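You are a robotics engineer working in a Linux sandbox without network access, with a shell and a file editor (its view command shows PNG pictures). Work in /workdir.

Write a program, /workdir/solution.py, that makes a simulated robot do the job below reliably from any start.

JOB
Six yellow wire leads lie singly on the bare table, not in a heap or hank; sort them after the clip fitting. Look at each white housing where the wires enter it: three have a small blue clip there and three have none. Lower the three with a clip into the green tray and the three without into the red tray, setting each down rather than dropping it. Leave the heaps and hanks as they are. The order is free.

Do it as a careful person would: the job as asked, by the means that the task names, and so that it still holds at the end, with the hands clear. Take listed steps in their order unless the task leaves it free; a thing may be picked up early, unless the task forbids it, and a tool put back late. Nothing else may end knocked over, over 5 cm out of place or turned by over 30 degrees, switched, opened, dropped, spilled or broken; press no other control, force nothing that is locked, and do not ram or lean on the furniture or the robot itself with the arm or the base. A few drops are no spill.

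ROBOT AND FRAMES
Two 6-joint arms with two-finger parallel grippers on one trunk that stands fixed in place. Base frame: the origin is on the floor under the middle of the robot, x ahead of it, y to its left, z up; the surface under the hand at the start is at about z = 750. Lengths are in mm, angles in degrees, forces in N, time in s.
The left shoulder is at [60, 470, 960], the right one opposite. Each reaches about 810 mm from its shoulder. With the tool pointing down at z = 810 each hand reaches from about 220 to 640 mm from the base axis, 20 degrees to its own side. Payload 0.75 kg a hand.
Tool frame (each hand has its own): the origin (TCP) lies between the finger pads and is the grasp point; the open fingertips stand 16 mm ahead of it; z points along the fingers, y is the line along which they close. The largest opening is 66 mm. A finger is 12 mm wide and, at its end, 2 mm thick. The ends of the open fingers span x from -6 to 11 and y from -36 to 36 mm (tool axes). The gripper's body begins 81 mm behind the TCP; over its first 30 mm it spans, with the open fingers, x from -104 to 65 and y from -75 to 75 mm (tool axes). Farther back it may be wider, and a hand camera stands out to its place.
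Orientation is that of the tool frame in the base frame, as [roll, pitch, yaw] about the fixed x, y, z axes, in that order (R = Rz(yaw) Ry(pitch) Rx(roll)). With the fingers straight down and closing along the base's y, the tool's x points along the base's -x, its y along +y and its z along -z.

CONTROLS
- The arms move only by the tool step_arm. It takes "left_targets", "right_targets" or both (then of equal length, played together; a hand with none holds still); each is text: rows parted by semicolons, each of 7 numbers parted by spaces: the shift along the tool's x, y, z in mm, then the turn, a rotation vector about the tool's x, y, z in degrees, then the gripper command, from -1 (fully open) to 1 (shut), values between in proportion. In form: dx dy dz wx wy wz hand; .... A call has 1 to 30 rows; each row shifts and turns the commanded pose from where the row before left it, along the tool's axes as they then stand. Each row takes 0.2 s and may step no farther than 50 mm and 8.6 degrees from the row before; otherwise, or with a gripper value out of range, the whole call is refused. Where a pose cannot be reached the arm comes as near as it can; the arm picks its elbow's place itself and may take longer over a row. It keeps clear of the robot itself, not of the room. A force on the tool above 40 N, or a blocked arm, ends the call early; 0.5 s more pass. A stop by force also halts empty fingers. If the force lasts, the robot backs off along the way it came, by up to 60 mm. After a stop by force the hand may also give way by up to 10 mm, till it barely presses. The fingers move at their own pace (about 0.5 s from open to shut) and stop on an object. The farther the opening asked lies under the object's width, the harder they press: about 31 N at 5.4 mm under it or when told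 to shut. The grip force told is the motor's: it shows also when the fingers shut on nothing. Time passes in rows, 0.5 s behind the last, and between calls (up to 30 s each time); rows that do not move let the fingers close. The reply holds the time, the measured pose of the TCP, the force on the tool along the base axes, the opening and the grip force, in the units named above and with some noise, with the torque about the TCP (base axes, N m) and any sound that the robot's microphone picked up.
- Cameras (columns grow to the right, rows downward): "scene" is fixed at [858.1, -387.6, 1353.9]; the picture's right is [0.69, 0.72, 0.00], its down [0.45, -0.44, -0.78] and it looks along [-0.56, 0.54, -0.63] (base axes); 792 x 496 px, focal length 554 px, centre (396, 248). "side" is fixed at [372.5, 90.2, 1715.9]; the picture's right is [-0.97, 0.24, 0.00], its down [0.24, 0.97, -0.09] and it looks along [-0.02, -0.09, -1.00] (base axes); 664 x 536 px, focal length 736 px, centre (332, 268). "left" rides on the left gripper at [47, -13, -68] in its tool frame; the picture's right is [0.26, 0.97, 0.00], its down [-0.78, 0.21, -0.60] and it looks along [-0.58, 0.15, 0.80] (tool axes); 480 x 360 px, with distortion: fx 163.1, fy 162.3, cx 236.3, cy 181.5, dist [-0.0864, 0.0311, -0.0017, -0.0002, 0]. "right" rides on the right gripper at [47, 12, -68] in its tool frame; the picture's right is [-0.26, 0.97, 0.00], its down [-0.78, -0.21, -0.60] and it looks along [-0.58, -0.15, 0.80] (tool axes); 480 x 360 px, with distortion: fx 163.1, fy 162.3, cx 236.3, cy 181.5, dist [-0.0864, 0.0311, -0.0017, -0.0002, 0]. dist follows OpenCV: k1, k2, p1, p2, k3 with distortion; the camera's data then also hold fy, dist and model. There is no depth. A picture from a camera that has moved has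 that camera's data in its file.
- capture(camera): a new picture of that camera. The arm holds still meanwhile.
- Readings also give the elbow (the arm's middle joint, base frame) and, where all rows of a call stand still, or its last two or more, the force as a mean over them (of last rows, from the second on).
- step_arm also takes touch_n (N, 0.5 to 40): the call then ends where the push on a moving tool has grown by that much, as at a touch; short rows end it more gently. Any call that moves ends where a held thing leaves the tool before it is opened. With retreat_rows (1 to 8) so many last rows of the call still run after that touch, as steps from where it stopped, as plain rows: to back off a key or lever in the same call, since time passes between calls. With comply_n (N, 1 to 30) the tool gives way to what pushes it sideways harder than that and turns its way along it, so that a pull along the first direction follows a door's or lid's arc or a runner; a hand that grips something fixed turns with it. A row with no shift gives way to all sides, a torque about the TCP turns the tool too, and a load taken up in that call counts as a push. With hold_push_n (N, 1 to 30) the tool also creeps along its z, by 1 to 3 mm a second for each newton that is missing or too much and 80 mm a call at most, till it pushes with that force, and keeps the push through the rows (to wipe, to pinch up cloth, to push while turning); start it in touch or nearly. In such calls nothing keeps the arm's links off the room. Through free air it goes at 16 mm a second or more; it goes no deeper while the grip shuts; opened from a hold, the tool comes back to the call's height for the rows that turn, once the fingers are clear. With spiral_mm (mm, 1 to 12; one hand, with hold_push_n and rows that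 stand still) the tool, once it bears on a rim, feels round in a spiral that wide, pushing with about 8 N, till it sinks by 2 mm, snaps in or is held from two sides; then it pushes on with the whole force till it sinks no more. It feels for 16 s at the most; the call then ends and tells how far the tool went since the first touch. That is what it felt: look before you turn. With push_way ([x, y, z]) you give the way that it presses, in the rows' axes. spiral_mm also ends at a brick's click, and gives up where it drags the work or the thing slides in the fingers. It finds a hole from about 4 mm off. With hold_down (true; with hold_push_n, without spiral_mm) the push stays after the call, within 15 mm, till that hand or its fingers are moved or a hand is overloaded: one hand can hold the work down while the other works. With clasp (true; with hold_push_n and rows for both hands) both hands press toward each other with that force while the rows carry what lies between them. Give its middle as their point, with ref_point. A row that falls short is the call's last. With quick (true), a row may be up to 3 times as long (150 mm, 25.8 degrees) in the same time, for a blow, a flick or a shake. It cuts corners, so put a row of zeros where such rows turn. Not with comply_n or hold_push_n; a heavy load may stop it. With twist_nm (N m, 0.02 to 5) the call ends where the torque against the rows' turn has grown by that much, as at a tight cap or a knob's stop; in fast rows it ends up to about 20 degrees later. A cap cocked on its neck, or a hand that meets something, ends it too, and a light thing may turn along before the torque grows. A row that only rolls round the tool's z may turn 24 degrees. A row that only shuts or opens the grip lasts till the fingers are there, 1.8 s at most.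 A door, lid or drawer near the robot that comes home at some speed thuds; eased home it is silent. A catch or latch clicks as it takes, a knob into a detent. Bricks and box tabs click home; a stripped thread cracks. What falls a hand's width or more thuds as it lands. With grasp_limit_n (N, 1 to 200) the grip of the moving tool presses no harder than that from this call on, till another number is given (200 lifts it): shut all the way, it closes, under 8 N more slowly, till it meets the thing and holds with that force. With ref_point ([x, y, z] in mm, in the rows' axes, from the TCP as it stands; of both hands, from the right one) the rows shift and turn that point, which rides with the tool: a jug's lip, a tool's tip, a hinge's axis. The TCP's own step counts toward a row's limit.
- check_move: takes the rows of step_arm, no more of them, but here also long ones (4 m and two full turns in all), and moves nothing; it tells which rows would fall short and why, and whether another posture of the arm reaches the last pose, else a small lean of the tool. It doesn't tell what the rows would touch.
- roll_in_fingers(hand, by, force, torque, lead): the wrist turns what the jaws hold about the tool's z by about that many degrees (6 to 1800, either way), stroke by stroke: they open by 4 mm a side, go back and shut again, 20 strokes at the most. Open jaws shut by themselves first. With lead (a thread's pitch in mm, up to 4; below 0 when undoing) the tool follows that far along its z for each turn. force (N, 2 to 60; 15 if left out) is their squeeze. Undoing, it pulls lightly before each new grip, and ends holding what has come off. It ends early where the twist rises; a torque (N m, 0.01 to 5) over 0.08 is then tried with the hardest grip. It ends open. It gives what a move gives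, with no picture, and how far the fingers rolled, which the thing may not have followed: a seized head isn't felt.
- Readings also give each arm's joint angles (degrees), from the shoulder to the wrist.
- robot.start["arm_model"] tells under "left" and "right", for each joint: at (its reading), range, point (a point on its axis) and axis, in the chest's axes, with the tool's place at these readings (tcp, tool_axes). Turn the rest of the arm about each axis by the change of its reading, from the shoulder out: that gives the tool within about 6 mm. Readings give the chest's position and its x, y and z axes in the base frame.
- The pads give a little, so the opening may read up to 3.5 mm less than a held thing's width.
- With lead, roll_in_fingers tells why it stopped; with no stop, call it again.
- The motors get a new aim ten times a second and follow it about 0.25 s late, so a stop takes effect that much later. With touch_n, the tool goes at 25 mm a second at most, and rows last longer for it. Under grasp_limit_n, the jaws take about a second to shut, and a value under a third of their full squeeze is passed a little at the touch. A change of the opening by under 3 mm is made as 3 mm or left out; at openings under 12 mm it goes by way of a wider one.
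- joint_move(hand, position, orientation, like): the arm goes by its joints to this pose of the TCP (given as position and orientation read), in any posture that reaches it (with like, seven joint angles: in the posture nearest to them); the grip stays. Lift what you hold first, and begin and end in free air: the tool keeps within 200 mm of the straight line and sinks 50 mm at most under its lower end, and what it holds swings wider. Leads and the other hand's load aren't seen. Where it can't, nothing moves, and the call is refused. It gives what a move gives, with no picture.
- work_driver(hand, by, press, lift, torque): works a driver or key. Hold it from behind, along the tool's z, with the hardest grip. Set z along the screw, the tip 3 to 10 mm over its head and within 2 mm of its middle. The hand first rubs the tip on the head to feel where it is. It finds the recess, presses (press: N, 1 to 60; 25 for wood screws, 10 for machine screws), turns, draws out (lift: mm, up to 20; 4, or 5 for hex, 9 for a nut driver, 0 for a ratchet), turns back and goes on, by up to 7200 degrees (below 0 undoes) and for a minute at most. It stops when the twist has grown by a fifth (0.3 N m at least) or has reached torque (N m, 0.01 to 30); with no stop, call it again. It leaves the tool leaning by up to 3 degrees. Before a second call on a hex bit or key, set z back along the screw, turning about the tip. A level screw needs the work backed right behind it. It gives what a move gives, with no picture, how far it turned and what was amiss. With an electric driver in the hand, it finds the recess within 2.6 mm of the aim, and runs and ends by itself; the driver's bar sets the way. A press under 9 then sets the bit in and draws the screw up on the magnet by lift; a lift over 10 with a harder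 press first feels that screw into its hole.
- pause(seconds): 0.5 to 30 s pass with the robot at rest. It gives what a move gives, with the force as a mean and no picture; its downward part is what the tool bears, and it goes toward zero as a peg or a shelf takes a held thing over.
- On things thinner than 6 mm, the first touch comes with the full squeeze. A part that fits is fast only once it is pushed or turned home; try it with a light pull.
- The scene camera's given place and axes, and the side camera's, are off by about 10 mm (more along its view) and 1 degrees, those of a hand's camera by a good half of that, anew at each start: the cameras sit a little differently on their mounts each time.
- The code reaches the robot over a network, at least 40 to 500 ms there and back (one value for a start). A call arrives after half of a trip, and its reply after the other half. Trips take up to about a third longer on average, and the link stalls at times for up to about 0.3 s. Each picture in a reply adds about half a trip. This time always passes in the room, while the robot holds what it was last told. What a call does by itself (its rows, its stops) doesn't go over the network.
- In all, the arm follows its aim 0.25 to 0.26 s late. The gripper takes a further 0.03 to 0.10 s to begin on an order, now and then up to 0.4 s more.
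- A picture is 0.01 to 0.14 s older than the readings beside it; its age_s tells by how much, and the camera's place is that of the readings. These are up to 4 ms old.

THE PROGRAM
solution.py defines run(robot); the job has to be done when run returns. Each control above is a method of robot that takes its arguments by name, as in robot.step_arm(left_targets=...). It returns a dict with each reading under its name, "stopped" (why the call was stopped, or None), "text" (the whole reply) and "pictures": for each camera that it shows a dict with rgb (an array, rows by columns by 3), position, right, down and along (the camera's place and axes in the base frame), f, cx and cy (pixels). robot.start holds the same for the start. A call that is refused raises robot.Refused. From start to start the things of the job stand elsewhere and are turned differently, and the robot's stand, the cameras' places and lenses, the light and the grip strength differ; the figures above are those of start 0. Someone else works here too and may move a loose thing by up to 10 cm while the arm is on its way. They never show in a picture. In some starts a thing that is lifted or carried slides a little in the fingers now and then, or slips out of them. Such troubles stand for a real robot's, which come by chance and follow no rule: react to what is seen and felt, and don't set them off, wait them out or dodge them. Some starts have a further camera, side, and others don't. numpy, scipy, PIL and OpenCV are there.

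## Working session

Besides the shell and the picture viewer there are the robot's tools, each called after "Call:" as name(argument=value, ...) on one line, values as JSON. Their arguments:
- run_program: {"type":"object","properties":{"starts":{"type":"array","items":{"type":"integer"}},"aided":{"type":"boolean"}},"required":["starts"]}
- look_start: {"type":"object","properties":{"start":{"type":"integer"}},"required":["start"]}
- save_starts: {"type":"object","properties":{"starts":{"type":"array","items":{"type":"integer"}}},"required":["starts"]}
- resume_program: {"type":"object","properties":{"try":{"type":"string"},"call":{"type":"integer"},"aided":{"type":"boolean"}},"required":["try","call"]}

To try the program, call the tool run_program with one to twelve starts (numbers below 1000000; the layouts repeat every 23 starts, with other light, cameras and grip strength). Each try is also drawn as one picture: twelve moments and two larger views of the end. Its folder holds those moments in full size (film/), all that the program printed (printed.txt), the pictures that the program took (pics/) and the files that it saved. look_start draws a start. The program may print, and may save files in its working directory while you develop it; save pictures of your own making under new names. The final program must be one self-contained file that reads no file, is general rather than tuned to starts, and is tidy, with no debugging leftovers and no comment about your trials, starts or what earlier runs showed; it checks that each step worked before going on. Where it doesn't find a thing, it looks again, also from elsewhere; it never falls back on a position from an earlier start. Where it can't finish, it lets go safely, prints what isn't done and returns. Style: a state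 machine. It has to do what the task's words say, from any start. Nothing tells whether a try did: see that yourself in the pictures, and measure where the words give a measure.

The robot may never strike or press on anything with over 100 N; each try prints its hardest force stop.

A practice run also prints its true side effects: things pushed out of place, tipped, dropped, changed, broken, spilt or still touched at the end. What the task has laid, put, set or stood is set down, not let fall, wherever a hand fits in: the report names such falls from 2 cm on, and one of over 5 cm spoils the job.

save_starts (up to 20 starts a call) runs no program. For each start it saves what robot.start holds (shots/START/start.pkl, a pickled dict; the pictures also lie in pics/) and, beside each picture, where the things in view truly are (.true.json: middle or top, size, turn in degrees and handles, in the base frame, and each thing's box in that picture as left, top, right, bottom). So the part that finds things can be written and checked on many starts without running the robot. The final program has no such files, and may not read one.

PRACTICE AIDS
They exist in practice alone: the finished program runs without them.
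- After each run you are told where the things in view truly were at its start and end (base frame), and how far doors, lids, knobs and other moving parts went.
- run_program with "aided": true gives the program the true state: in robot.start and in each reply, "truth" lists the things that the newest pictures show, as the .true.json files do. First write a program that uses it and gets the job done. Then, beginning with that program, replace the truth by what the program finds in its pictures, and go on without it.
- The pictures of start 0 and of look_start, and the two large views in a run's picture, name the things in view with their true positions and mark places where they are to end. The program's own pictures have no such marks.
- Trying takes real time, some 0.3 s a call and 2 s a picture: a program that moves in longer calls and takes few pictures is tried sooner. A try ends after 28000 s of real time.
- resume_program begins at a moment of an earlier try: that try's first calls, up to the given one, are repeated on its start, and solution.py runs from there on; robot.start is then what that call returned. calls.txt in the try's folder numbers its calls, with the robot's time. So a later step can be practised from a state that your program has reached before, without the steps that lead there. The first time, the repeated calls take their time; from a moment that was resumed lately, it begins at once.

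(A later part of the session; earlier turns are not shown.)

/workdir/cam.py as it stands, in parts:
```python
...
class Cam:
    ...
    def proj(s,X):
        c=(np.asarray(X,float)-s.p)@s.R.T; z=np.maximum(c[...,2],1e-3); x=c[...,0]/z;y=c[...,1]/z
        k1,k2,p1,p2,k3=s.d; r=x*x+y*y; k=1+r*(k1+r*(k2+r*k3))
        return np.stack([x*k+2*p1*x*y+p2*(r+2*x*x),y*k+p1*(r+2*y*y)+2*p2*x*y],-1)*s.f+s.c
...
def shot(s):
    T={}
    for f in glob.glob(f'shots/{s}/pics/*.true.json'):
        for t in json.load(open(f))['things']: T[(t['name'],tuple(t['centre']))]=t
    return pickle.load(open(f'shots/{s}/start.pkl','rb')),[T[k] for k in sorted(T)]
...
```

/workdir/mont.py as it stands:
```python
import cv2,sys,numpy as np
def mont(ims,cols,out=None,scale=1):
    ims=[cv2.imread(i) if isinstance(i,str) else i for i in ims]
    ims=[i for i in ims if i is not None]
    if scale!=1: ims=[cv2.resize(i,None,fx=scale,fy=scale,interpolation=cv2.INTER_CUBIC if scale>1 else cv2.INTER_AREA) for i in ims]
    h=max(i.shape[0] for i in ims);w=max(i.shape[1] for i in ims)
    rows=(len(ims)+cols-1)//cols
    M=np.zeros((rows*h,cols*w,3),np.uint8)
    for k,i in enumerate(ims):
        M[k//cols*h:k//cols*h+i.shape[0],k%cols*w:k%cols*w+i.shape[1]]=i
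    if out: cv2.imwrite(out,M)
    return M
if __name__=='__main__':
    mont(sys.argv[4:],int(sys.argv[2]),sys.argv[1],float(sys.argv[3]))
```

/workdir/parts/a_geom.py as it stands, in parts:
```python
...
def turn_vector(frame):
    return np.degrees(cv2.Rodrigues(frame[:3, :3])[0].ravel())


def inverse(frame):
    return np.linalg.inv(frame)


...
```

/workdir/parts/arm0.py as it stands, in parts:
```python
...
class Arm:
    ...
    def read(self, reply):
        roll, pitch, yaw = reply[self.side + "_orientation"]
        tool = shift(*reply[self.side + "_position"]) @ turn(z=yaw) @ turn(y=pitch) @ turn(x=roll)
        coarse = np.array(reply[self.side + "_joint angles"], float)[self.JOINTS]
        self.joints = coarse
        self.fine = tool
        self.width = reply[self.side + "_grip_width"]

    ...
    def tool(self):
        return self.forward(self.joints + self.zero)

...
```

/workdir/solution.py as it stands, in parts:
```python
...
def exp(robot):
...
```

View /workdir/v/m.png

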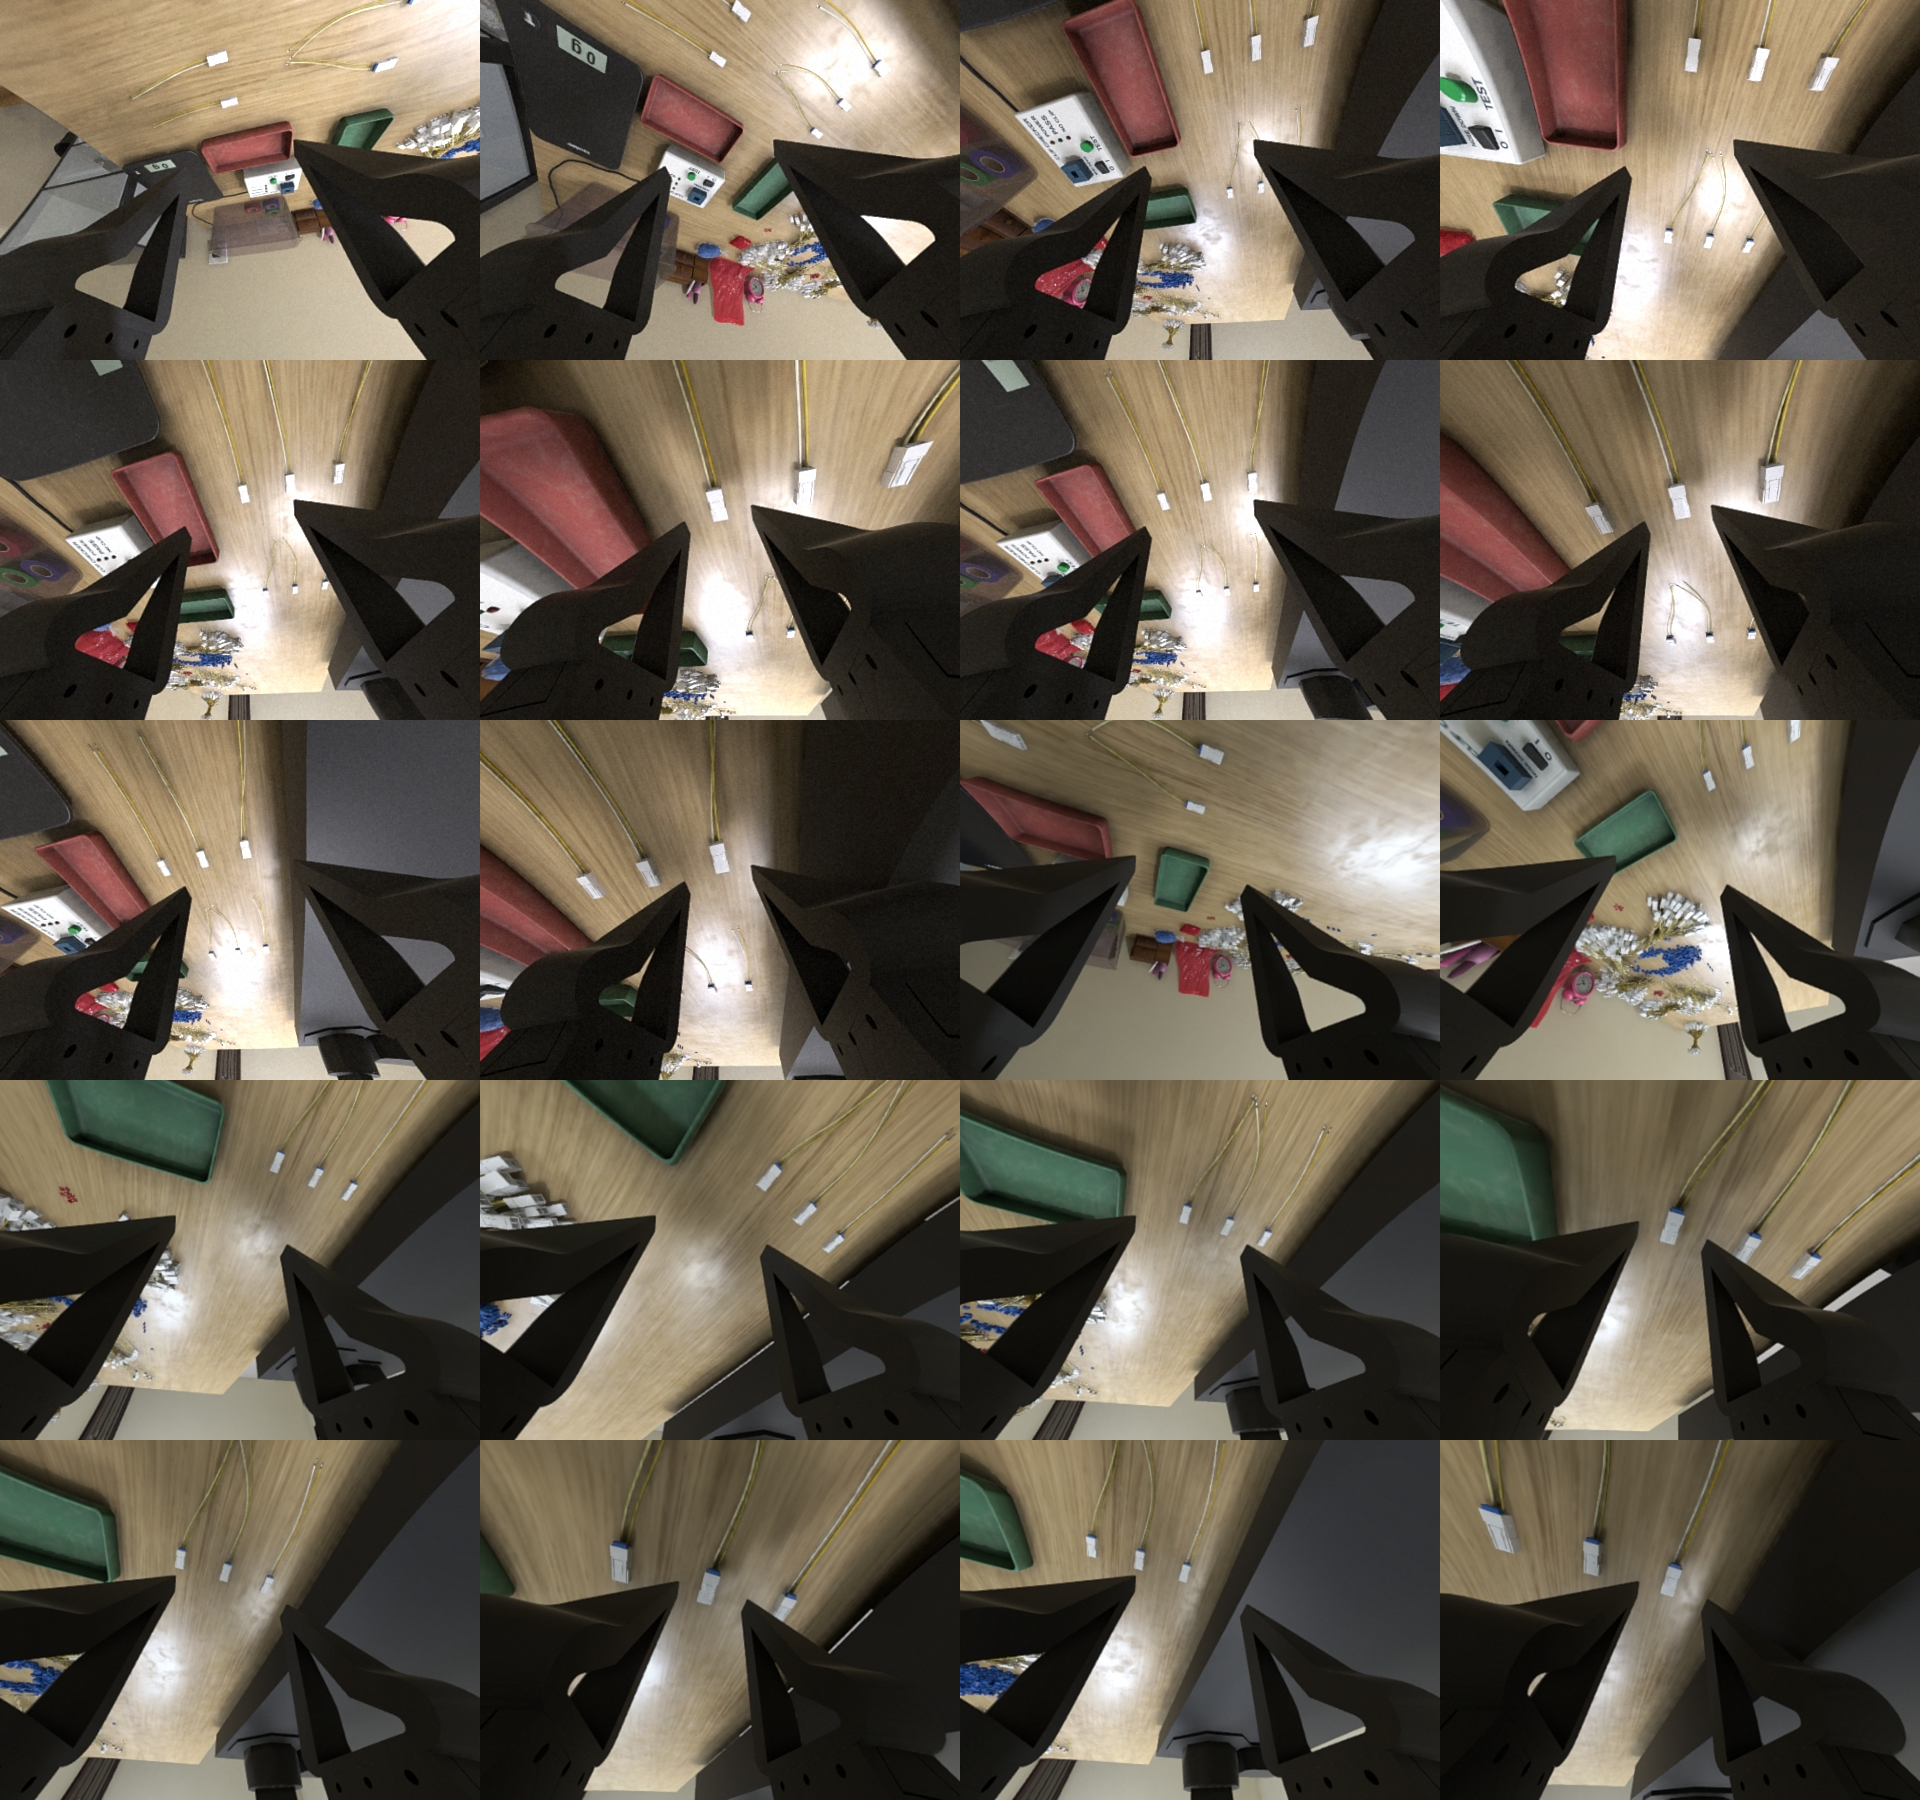

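```bash
cd /workdir && cat > col.py <<'E'
from cam import *
np.set_printoptions(precision=2,suppress=True,linewidth=200,floatmode='fixed',sign=' ')
rows={}
for s in range(23):
    st,T=shot(s)
    for n,p in st['pictures'].items():
        if n not in('scene','side'): continue
        c=Cam(p); f=cv2.GaussianBlur(c.rgb.astype(np.float32),(0,0),1.5)+4
        top=c.top(220,480,-260,260,750,4).reshape(-1,3).astype(float); top=top[top.max(1)>80]; w=np.median(top,0)
        o=[np.log(w[0]/w[1]),np.log(w[2]/w[1]),w[1]]
        for k in('rework','pass'):
            t=[t for t in T if k in t['name']][0]; u=c.proj(np.array(t['centre'])).astype(int); v=f[u[1],u[0]]
            o+=[np.log(v[0]/v[1]),np.log(v[2]/v[1]),v.max()/w[1]]
        print(s,n,np.array(o))
E
python3 col.py; cat > chk.py <<'E'
import pickle,numpy as np
exec(open('parts/a_geom.py').read())
np.set_printoptions(precision=2,suppress=True,linewidth=200,floatmode='fixed',sign=' ')
for s in (1,4,16):
    L,D=pickle.load(open(f'runs/008_start{s}/log.pkl','rb'))
    E=np.array([np.r_[d[2][:3,3]-d[5][:3,3],turn_vector(d[2]@inverse(d[5]))] for d in D])
    print(E.mean(0),abs(E).max(0))
E
python3 chk.py
```

```text
0 scene [  0.05  -0.20 144.00   0.35   0.00   0.74  -0.28  -0.08   0.94]
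0 side [  0.13  -0.29 154.50   0.55  -0.06   0.98  -0.27  -0.16   1.10]
1 scene [  0.13  -0.15 160.00   0.50  -0.08   1.01  -0.21  -0.19   0.88]
1 side [  0.07  -0.18 143.00   0.47  -0.04   1.01  -0.31  -0.16   0.97]
2 scene [  0.12  -0.29 141.00   0.55  -0.09   0.86  -0.33  -0.23   0.96]
2 side [  0.11  -0.30 136.00   0.49  -0.08   0.95  -0.32  -0.20   1.04]
3 scene [  0.18  -0.38 134.00   0.64  -0.16   0.88  -0.30  -0.28   1.03]
3 side [  0.11  -0.28 114.00   0.49  -0.07   0.83  -0.33  -0.17   1.07]
4 scene [  0.12  -0.35 147.00   0.56  -0.13   0.93  -0.32  -0.25   1.05]
4 side [  0.14  -0.32 170.00   0.55  -0.11   0.92   0.07  -0.20   0.26]
5 scene [  0.10  -0.30 129.00   0.36  -0.07   1.19  -0.20  -0.18   0.60]
5 side [  0.15  -0.36 159.00   0.53  -0.11   1.15  -0.30  -0.25   1.03]
6 scene [  0.21  -0.39 135.00   0.68  -0.14   0.98  -0.28  -0.29   0.92]
6 side [  0.17  -0.37 128.00   0.58  -0.16   0.90  -0.27  -0.28   0.98]
7 scene [  0.14  -0.36 125.00   0.57  -0.11   1.07  -0.35  -0.27   1.02]
7 side [  0.17  -0.30 111.00   0.50  -0.11   1.03  -0.24  -0.23   1.02]
8 scene [ 0.19 -0.41 99.00  0.57 -0.18  1.05 -0.23 -0.28  0.98]
8 side [  0.23  -0.41 141.00   0.59  -0.17   1.20  -0.20  -0.30   1.03]
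9 scene [  0.10  -0.22 159.00   0.39  -0.07   0.86  -0.24  -0.19   0.87]
9 side [  0.15  -0.32 171.00   0.53  -0.11   1.10  -0.31  -0.25   0.93]
10 scene [  0.12  -0.31 172.00   0.56  -0.13   0.77  -0.34  -0.22   0.98]
10 side [  0.13  -0.29 123.00   0.54  -0.11   0.74  -0.29  -0.18   1.00]
11 scene [  0.15  -0.34 179.00   0.61  -0.15   0.94  -0.32  -0.28   1.00]
11 side [  0.13  -0.25 164.00   0.50  -0.13   0.70  -0.23  -0.22   0.94]
12 scene [  0.04  -0.22 147.00   0.40  -0.03   0.74  -0.31  -0.12   0.96]
12 side [  0.10  -0.26 164.00   0.53  -0.08   0.85  -0.36  -0.21   0.95]
13 scene [  0.17  -0.37 153.00   0.63  -0.15   0.95  -0.31  -0.28   0.94]
13 side [  0.18  -0.35 139.00   0.64  -0.15   1.04  -0.25  -0.27   0.93]
14 scene [  0.18  -0.41 129.00   0.59  -0.17   1.06  -0.27  -0.28   1.09]
14 side [  0.15  -0.38 129.00   0.56  -0.14   0.97  -0.30  -0.28   1.07]
15 scene [  0.19  -0.41 122.00   0.59  -0.17   1.05  -0.24  -0.28   1.01]
15 side [  0.10  -0.34 149.00  -0.03  -0.06   0.26  -0.37  -0.26   1.00]
16 scene [  0.11  -0.18 120.00   0.38  -0.01   0.80  -0.24  -0.14   0.82]
16 side [  0.16  -0.31 136.00   0.57  -0.09   0.76   0.01  -0.19   0.25]
17 scene [  0.13  -0.32 111.00   0.44  -0.10   0.87  -0.27  -0.20   0.95]
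17 side [  0.20  -0.33 117.00   0.55  -0.16   0.90  -0.22  -0.28   0.89]
18 scene [  0.06  -0.10 144.00   0.42   0.01   0.93  -0.27  -0.11   0.88]
18 side [  0.20  -0.34 129.00   0.60  -0.12   1.16  -0.19  -0.23   1.04]
19 scene [  0.16  -0.33 106.00   0.57  -0.13   0.86  -0.24  -0.18   1.03]
19 side [  0.15  -0.32 132.00   0.57  -0.12   0.86  -0.28  -0.23   0.99]
20 scene [  0.12  -0.23 145.00   0.50  -0.11   0.74  -0.20  -0.18   0.83]
20 side [  0.15  -0.37 140.00   0.58  -0.15   0.85   0.03  -0.09   0.43]
21 scene [  0.20  -0.36 171.00   0.60  -0.16   0.91  -0.28  -0.27   1.03]
21 side [  0.13  -0.29 127.00   0.50  -0.10   0.85  -0.27  -0.20   0.96]
22 scene [  0.10  -0.27 150.00   0.50  -0.16   0.63  -0.21  -0.32   0.35]
22 side [  0.12  -0.33 166.00   0.54  -0.12   0.80  -0.32  -0.22   1.07]
[-0.13 -0.41 -0.14  0.00  0.00 -0.03] [ 0.69  1.01  0.59  0.07  0.09  0.13]
[ 0.15  0.08  0.22  0.01 -0.00  0.01] [ 0.61  0.53  0.66  0.14  0.09  0.09]
[ 0.06 -0.16 -0.24  0.01  0.01 -0.02] [ 0.56  0.52  0.76  0.09  0.10  0.12]
```

```bash
cd /workdir && cat > v008b.py <<'E'
import pickle,sys,cv2
from mont import mont
ims=[]
for s in (1,4,5,16,21,8):
    L,D=pickle.load(open(f'runs/008_start{s}/log.pkl','rb'))
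    P=[list(r['pictures'].values())[0]['rgb'][...,::-1].copy() for n,k,r in L if n=='capture']
    for i in (5,7,9,15,17,19):
        if i<len(P): ims.append(P[i][95:175,200:275])
mont(ims,6,'v/m.png',3.6)
E
python3 v008b.py
```

```text
(no output)
```

View /workdir/v/m.png

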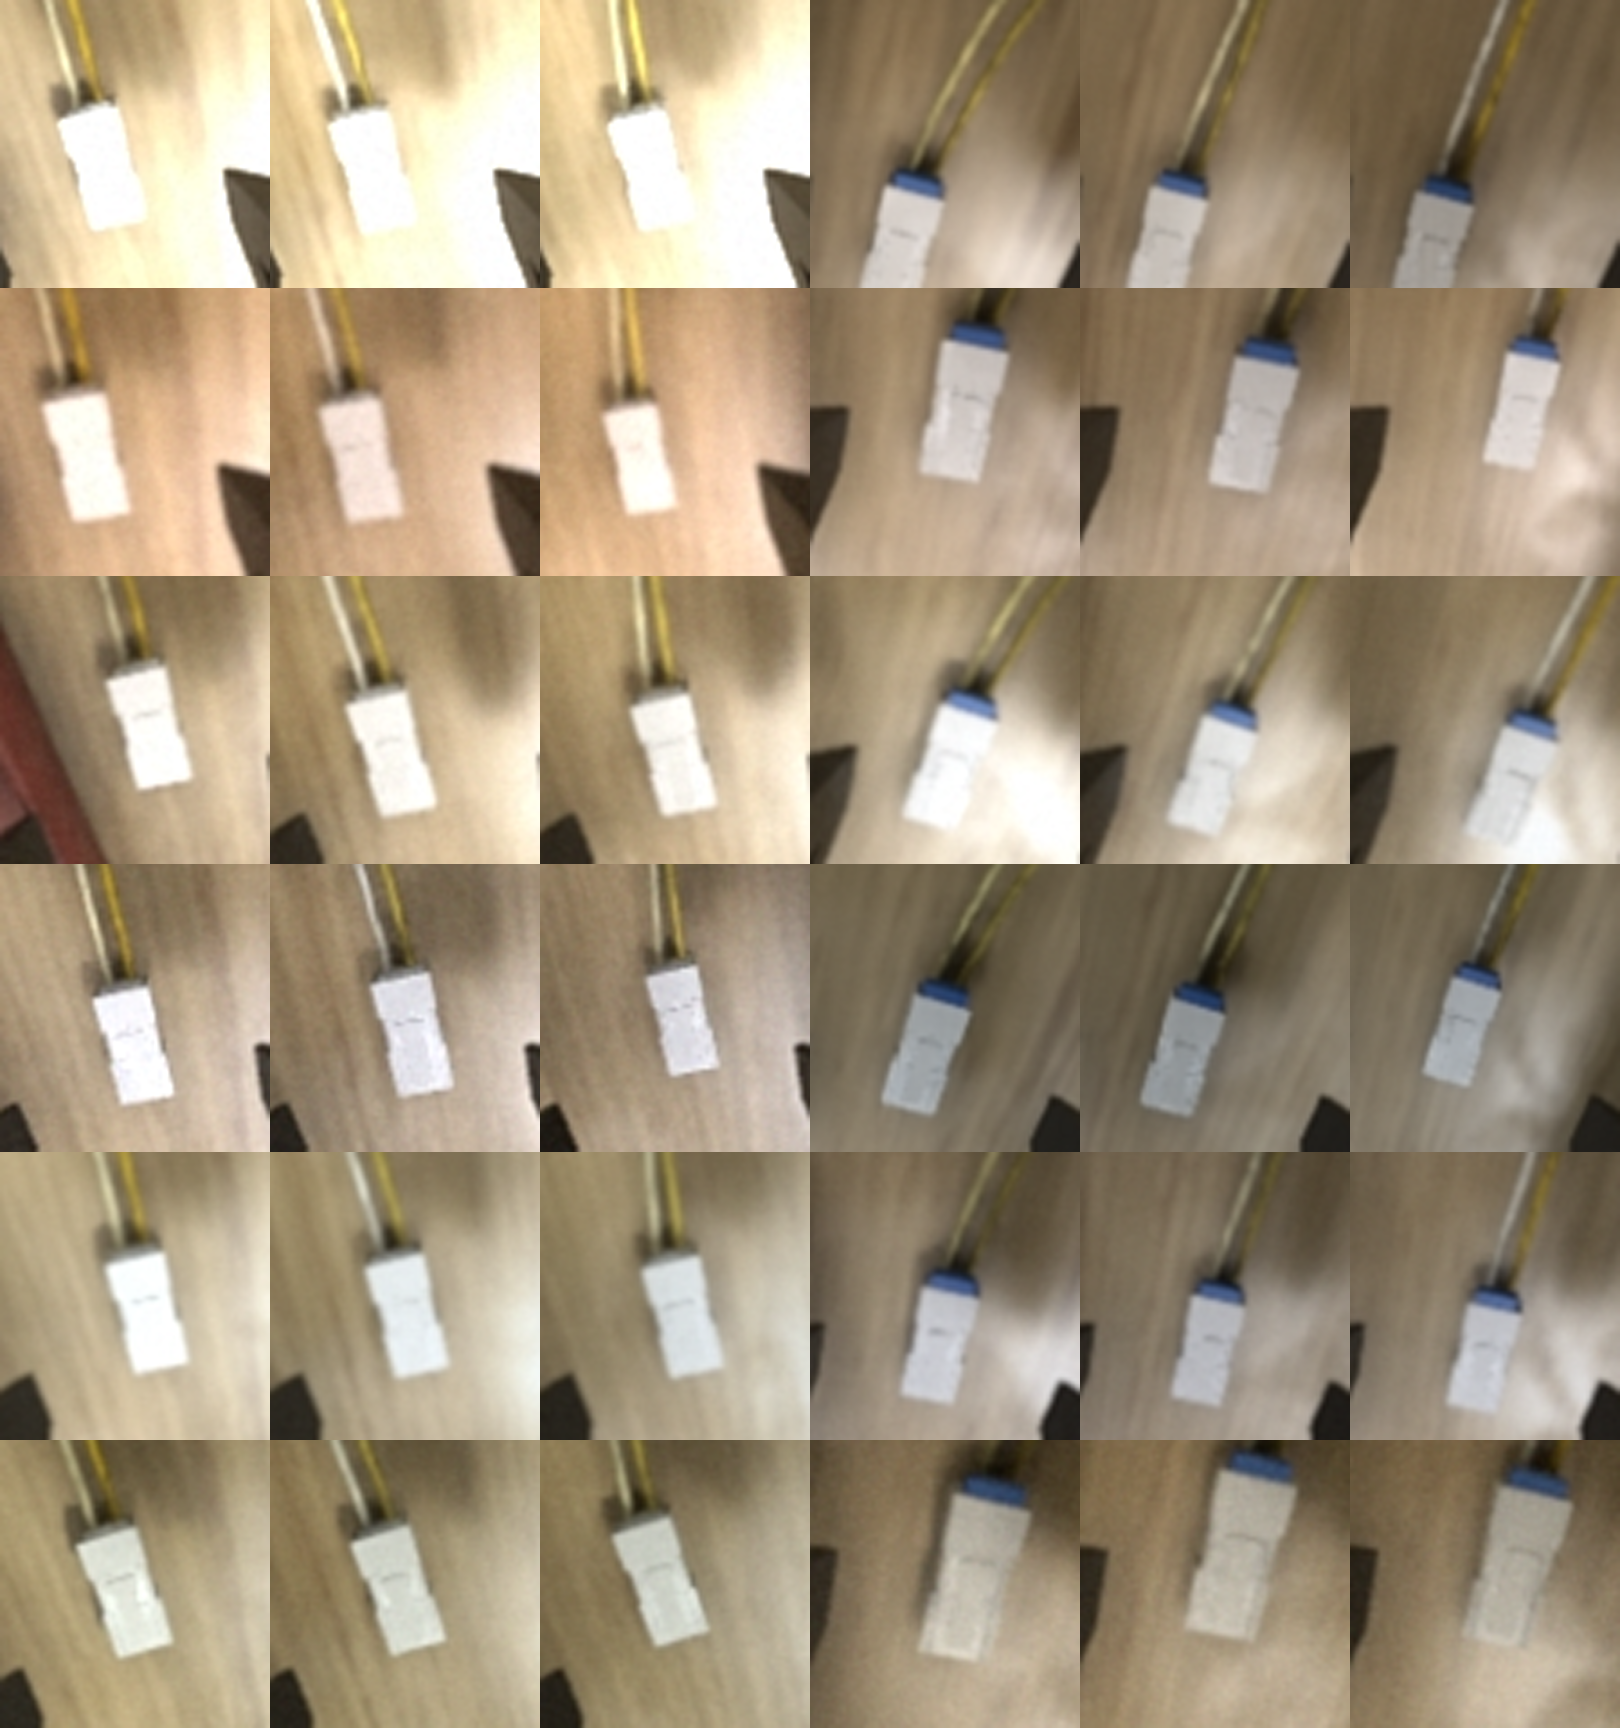

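```bash
cd /workdir && cat > wide.py <<'E'
from cam import *
from mont import mont
ims=[]
for s in (1,2,4,7,13,22):
    st,T=shot(s)
    c=Cam(st['pictures']['scene']); ims.append(c.top(150,780,-450,720,755,1.3)[...,::-1].copy())
mont(ims,3,'v/m.png',1)
E
python3 wide.py
```

```text
(no output)
```

View /workdir/v/m.png

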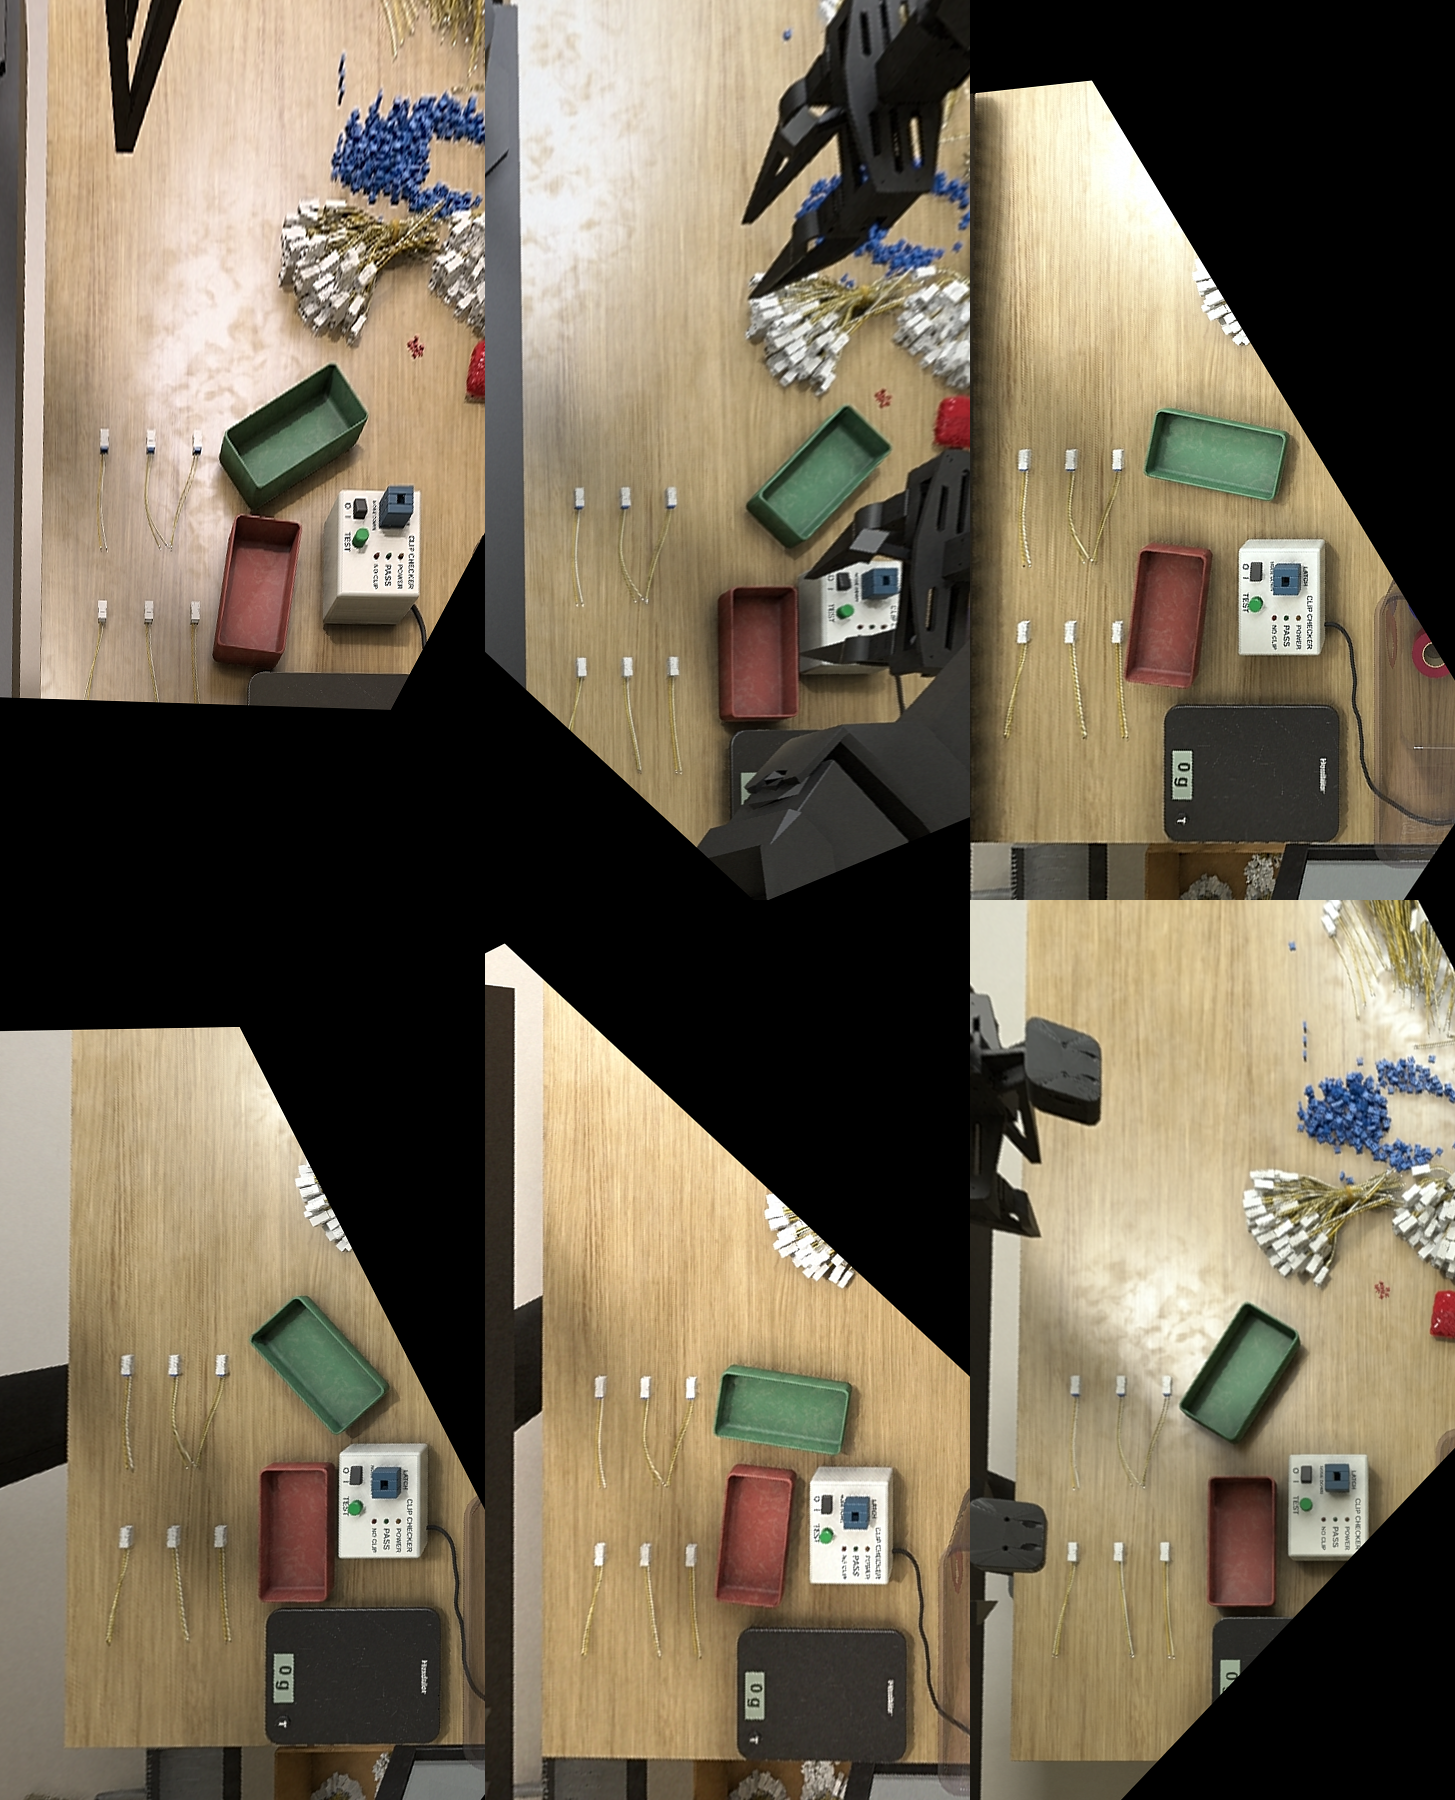

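```bash
cd /workdir && cat > parts/a_geom.py <<'E'
import copy
import itertools

import cv2
import numpy as np
from scipy import ndimage
from scipy.optimize import least_squares

TABLE = 750.0
WORK_AREA = ((130, 760), (-520, 520))   # the part of the table that the hands can serve
HOUSING = np.array([24.0, 11.0, 8.0])   # a housing's x points along its wires
WIRE = 136.0                            # from a housing's middle to its wires' tips
TRAY = np.array([166.0, 85.0, 26.0])
TRAY_WALL = 3.5
TRAY_FLOOR = 3.0
TIP = np.array([3.0, 0.0, 16.0])        # between the fingertips, in the tool frame


# ---------------------------------------------------------------- geometry

def wrap(angle, period=360.0):
    return (angle + period / 2) % period - period / 2


def heading(vector):
    return float(np.degrees(np.arctan2(vector[1], vector[0])))


def unit(vectors):
    return vectors / (np.linalg.norm(vectors, axis=-1, keepdims=True) + 1e-9)


def grid(*axes):
    """Every combination of the axes' values, one in a row."""
    return np.stack(np.meshgrid(*axes, indexing="ij"), -1).reshape(-1, len(axes)).astype(float)


def shift(x=0.0, y=0.0, z=0.0):
    frame = np.eye(4)
    frame[:3, 3] = x, y, z
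    return frame


def turn(x=0.0, y=0.0, z=0.0):
    """The frame turned by a rotation vector."""
    frame = np.eye(4)
    frame[:3, :3] = cv2.Rodrigues(np.radians([x, y, z]))[0]
    return frame


def turn_vector(frame):
    return np.degrees(cv2.Rodrigues(frame[:3, :3])[0].ravel())


def inverse(frame):
    return np.linalg.inv(frame)


def apply(frame, points):
    return np.asarray(points, float) @ frame[:3, :3].T + frame[:3, 3]


def lying(x, y, yaw, z=TABLE):
    """The frame of something that lies level."""
    return shift(x, y, z) @ turn(z=yaw)


def plan_of(frame):
    return np.array([frame[0, 3], frame[1, 3], heading(frame[:3, 0])])


def apart(a, b):
    """The level distance between two frames."""
    return float(np.linalg.norm(a[:2, 3] - b[:2, 3]))


def outside(frame, size, points):
    """How far points lie outside a level rectangle; below 0 within it."""
    over = np.abs(apply(inverse(frame), points)[..., :2]) - size[:2] / 2
    return np.linalg.norm(np.maximum(over, 0), axis=-1) + np.minimum(over.max(-1), 0)


def outside_hull(corners, pixels):
    """How far pixels lie outside the convex hull of some corners."""
    hull = corners[cv2.convexHull(corners.astype(np.float32), returnPoints=False)[:, 0]]
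    normals = unit((np.roll(hull, -1, 0) - hull)[:, ::-1] * [1, -1])
    return (pixels @ normals.T - (hull * normals).sum(1)).max(1)


def lean_and_yaw(tool):
    """Splits a tool frame's turn into its lean from straight down and its yaw."""
    axis = np.cross([0, 0, -1], tool[:3, 2])
    lean = unit(axis) * np.degrees(np.arctan2(np.linalg.norm(axis), -tool[2, 2]))
    return lean, heading((turn(*-lean) @ tool)[:3, 0])


def fingers_at(frame, pitch=0.0):
    """The tool frame that has its fingertips at a frame's origin and points down its z."""
    return frame @ turn(y=pitch) @ turn(x=180) @ shift(*-TIP)

E
cat > parts/b_see.py <<'E'

# ------------------------------------------------------------------ seeing

class View:
    """A picture with the place that it was taken from."""

    def __init__(self, picture):
        self.rgb = np.asarray(picture["rgb"], np.float32)
        self.log = np.log(cv2.GaussianBlur(self.rgb, (0, 0), 0.6) + 8)
        u, _, v = np.linalg.svd(np.transpose([picture["right"], picture["down"], picture["along"]]))
        self.frame = shift(*picture["position"])
        self.frame[:3, :3] = u @ v
        self.focal = np.array([picture["f"], picture.get("fy", picture["f"])])
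        self.centre = np.array([picture["cx"], picture["cy"]])
        self.lens = np.array(picture.get("dist", np.zeros(5)), float)

    def placed(self, frame):
        view = copy.copy(self)
        view.frame = frame
        return view

    def project(self, points):
        local = (np.asarray(points, float) - self.frame[:3, 3]) @ self.frame[:3, :3]
        x, y = np.moveaxis(local[..., :2] / np.maximum(local[..., 2:], 0.1 * np.abs(local).max(-1, keepdims=True)), -1, 0)
        k1, k2, p1, p2, k3 = self.lens
        r = x * x + y * y
        k = 1 + r * (k1 + r * (k2 + r * k3))
        bent = x * k + 2 * p1 * x * y + p2 * (r + 2 * x * x), y * k + p1 * (r + 2 * y * y) + 2 * p2 * x * y
        return np.stack(bent, -1) * self.focal + self.centre

    def grain(self, point):
        """The length that one pixel covers at a point."""
        return float((point - self.frame[:3, 3]) @ self.frame[:3, 2] / self.focal[0])

    def flat(self, image, frame, xs, ys):
        """An image of this view redrawn on a frame's plane, indexed by x and y; 0 beyond the picture."""
        pixels = self.project(apply(frame, grid(xs, ys, [0]))).reshape(len(xs), len(ys), 2)
        return cv2.remap(image, np.clip(pixels, -9, 9999).astype(np.float32), None, cv2.INTER_LINEAR)

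    def coloured(self, colour):
        """Where the picture has a tray's colour, or that of the table's wood."""
        r, g, b = np.moveaxis(cv2.GaussianBlur(self.log, (0, 0), 0.7), -1, 0)
        tint = r - g + 0.45 * (b - g)
        if colour == "red":
            return (tint > 0.22) & (r > g + 0.22) & (r > 3.8)
        if colour == "green":
            return (tint < -0.16) & (b < g) & (r < g - 0.06) & (g > 3.6)
        return (np.abs(tint) < 0.16) & (g > 4.3)


def sample(image, pixels, order=1):
    return ndimage.map_coordinates(image, [pixels[..., 1], pixels[..., 0]], order=order, mode="nearest")


def disc(size):
    return cv2.getStructuringElement(cv2.MORPH_ELLIPSE, (size, size))


def tray_corners():
    angles = np.radians(grid([0, 90, 180, 270], [1, 23, 45, 67, 89]).sum(1))
    rays = np.c_[np.cos(angles), np.sin(angles)]
    return np.vstack([np.c_[np.sign(rays) * (TRAY[:2] / 2 - 8) + rays * radius, np.full(len(rays), z)]
                      for radius, z in ((8, TRAY[2]), (6, 0))])


TRAY_CORNERS = tray_corners()


def tray_misfit(view, frame, outline):
    return outside_hull(view.project(apply(frame, TRAY_CORNERS)), outline)


def tray_outline(view, mask):
    """The pixels where a tray's colour borders on the brighter table."""
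    mask = cv2.morphologyEx(mask.astype(np.uint8), cv2.MORPH_OPEN, disc(3))
    rows, columns = np.nonzero(mask - cv2.erode(mask, disc(3)))
    down, right = np.gradient(cv2.GaussianBlur(mask.astype(np.float32), (0, 0), 2))
    outward = -unit(np.c_[right[rows, columns], down[rows, columns]])
    steps = np.arange(-3, 3.6, 0.25)
    across = np.c_[columns, rows][:, None] + steps[:, None] * outward[:, None]
    level = sample(view.rgb.mean(2), across, 3)
    edge = np.gradient(level, axis=1).argmax(1)
    sharp = (level[:, -1] > np.maximum(1.25 * level[:, :12].min(1), 70)) & (edge > 0) & (edge < len(steps) - 1)
    return across[np.arange(len(edge)), edge][sharp]


def find_tray(view, colour, near=None):
    """A tray's frame and its outline in the picture, or None."""
    mask = view.coloured(colour)
    spans = WORK_AREA if near is None else near[:2, 3, None] + [-260, 260]
    xs, ys = (np.arange(low, high, 4.0) for low, high in spans)
    evidence = view.flat(mask.astype(np.float32) - view.coloured("wood"), lying(0, 0, 0, TABLE + 18), xs, ys)
    best = (0, 0, 0, 0)
    for yaw in range(0, 180, 6):
        beyond = outside(turn(z=yaw), TRAY, grid(*[np.arange(-120, 121, 4)] * 2, [0])).reshape(61, 61)
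        match = cv2.filter2D(evidence, -1, (beyond < 0) - 0.7 * ((beyond > 4) & (beyond < 20)), borderType=cv2.BORDER_CONSTANT)
        i, j = np.unravel_index(match.argmax(), match.shape)
        best = max(best, (match[i, j] / (beyond < 0).sum(), xs[i], ys[j], yaw))
    plan = np.array(best[1:], float)
    grain = max(view.grain(lying(*plan)[:3, 3]), 0.5)
    outline = tray_outline(view, mask)
    for slack in (12 / grain + 2, 4, 2):
        outline = outline[np.abs(tray_misfit(view, lying(*plan), outline)) < slack]
        if best[0] < 0.5 or len(outline) < 40:
            return None
        fit = least_squares(lambda p: tray_misfit(view, lying(*p), outline), plan, loss="cauchy", f_scale=slack / 4)
        plan = fit.x
    doubt = np.sqrt(np.diag(inverse(fit.jac.T @ fit.jac + 1e-6 * np.eye(3)))).max()
    DBG.append(('tray', colour, best[0], len(outline) * grain, doubt, np.median(np.abs(fit.fun))))  #D
    return (lying(*plan), outline) if doubt < 1.0 and len(outline) * grain > 130 else None


def housing_contrast(view, frame, plans):
    """For housings at these plans in a frame: by how much their sides stand out, the weakest counting most."""
    length, width, height = HOUSING
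    step = max(1.2, 1.4 * view.grain(frame[:3, 3]))
    spread = np.linspace(-4, 4, 4)
    sides = [grid(sign * (length / 2 + np.array([-step, step])), spread) for sign in (1, -1)]
    sides += [grid(sign * (width / 2 - 0.3 + np.array([-step, step])), middle + spread)[:, ::-1] for sign in (1, -1) for middle in (6, -6)]
    flat = (np.array(sides) @ [1, 1j]) * np.exp(1j * np.radians(plans[:, 2, None, None])) + (plans[:, :2] @ [1, 1j])[:, None, None]
    steps = []
    for z in (height, 0):
        points = apply(frame, np.stack([flat.real, flat.imag, np.full(flat.shape, z)], -1))
        level = sample(view.log[..., 2], view.project(points))
        steps.append(np.tanh(2 * (level[..., :4] - level[..., 4:])).mean(-1) / 2)
    sides = np.maximum(steps[0], 0.7 * steps[1])
    return sides.min(1), sides.mean(1)


def fit_housing(view, frame, reach=6.0, swing=90.0):
    """The housing that fits best near a frame, and how clearly it shows."""
    plan, span = np.zeros(3), np.array([reach, reach, swing])
    for count in (13, 7, 7):
        plans = plan + span * grid(*[np.linspace(-1, 1, count)] * 3)
        weakest, mean = housing_contrast(view, frame, plans)
        best = np.argmax(weakest + mean)
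        plan, span = plans[best], span * 2.4 / (count - 1)
    return frame @ lying(*plan, 0), weakest[best]


def find_housings(view, near=None, reach=130):
    """The housings that lie singly, each as a frame (either way round) and how clearly it shows."""
    spans = WORK_AREA if near is None else near[:2, 3, None] + [-reach, reach]
    xs, ys = (np.arange(low - 50, high + 50, 1.5) for low, high in spans)
    plane = lying(0, 0, 0, TABLE + 6)
    level = view.flat(view.log[..., 2], plane, xs, ys)
    spots = cv2.morphologyEx(level, cv2.MORPH_OPEN, disc(4))
    spots = cv2.GaussianBlur(cv2.morphologyEx(spots, cv2.MORPH_TOPHAT, disc(15)), (0, 0), 3)
    found = []
    for i, j in zip(*np.nonzero((spots == cv2.dilate(spots, disc(15))) & (spots > 0.05))):
        if not (33 <= i < len(xs) - 33 and 33 <= j < len(ys) - 33) or level[i, j] < 4.5:
            continue
        spot = lying(xs[i], ys[j], 0)
        if view.grain(spot[:3, 3]) > 2.8:
            continue
        bare = bareness(view, spot)
        if bare > 0.3:
            frame, contrast = fit_housing(view, spot)
            DBG.append(('housing', frame, contrast, bareness(view, frame), spots[i, j]))  #D
            if contrast > 0.08 and all(apart(frame, other) > 8 for other, _ in found):
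                found.append((frame, contrast))
    return found


def bareness(view, frame):
    """The share of the directions round a housing in which the table is bare."""
    angle, radius = grid(np.radians(np.arange(0, 360, 5)), np.arange(22, 42, 2)).T
    level = sample(view.log[..., 2], view.project(apply(frame, np.c_[radius * np.cos(angle), radius * np.sin(angle), 0 * radius])))
    sectors = level.reshape(18, -1)
    return float(np.mean((sectors.std(1) < 0.08) & (sectors.mean(1) > 4.0)))

E
cat > lib.py <<'E'
import pickle,glob,json,os,time,sys
DBG=[]
for f in sorted(glob.glob('/workdir/parts/[a-y]_*.py')): exec(compile(open(f).read(),f,'exec'))
from cam import shot
from mont import mont
np.set_printoptions(precision=2,suppress=True,linewidth=200,floatmode='fixed',sign=' ')
def truths(T):
    H=[lying(*t['centre'][:2],t['yaw']-90) for t in T if 'finished' in t['name']]
    Y={('red' if 'rework' in t['name'] else 'green'):lying(*t['centre'][:2],t['yaw']) for t in T if 'tray' in t['name'] and ('rework' in t['name'] or 'pass' in t['name'])}
    return H,Y
E
cat > t1.py <<'E'
from lib import *
TP=[];FP=[];t0=time.time()
for s in range(23):
    st,T=shot(s); H,Y=truths(T); line=''
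    for n,p in st['pictures'].items():
        v=View(p); line+=' |'+n[:2]
        for c in Y:
            DBG.clear(); r=find_tray(v,c)
            line+=' %s'%('--' if r is None else '%2d/%2d'%(apart(r[0],Y[c]),wrap(plan_of(r[0])[2]-plan_of(Y[c])[2],180)))
        DBG.clear(); F=find_housings(v); k=0
        for d in DBG:
            e=min(apart(d[1],h) for h in H); (TP if e<(30 if n in('scene','side') else 60) else FP).append((s,n,*plan_of(d[1]),*d[2:]))
        line+=' h%d'%len(F)
    print(s,line)
print(time.time()-t0)
pickle.dump((TP,FP),open('/tmp/t1.pkl','wb'))
im=np.full((700,700,3),255,np.uint8)
for A,c in((TP,(0,160,0)),(FP,(0,0,255))):
    for a in A: cv2.circle(im,(int(100+a[5]*1200),int(680-a[6]*650+np.random.randn()*6)),2,c,-1)
for x in(0,.1,.2,.3): cv2.line(im,(int(100+x*1200),0),(int(100+x*1200),700),(0,0,0))
cv2.imwrite('v/m.png',im)
E
python3 t1.py
```

```text
Still running in the background as job /tmp/bash_jobs.1000/2b8583054769 (pid 1933).
```

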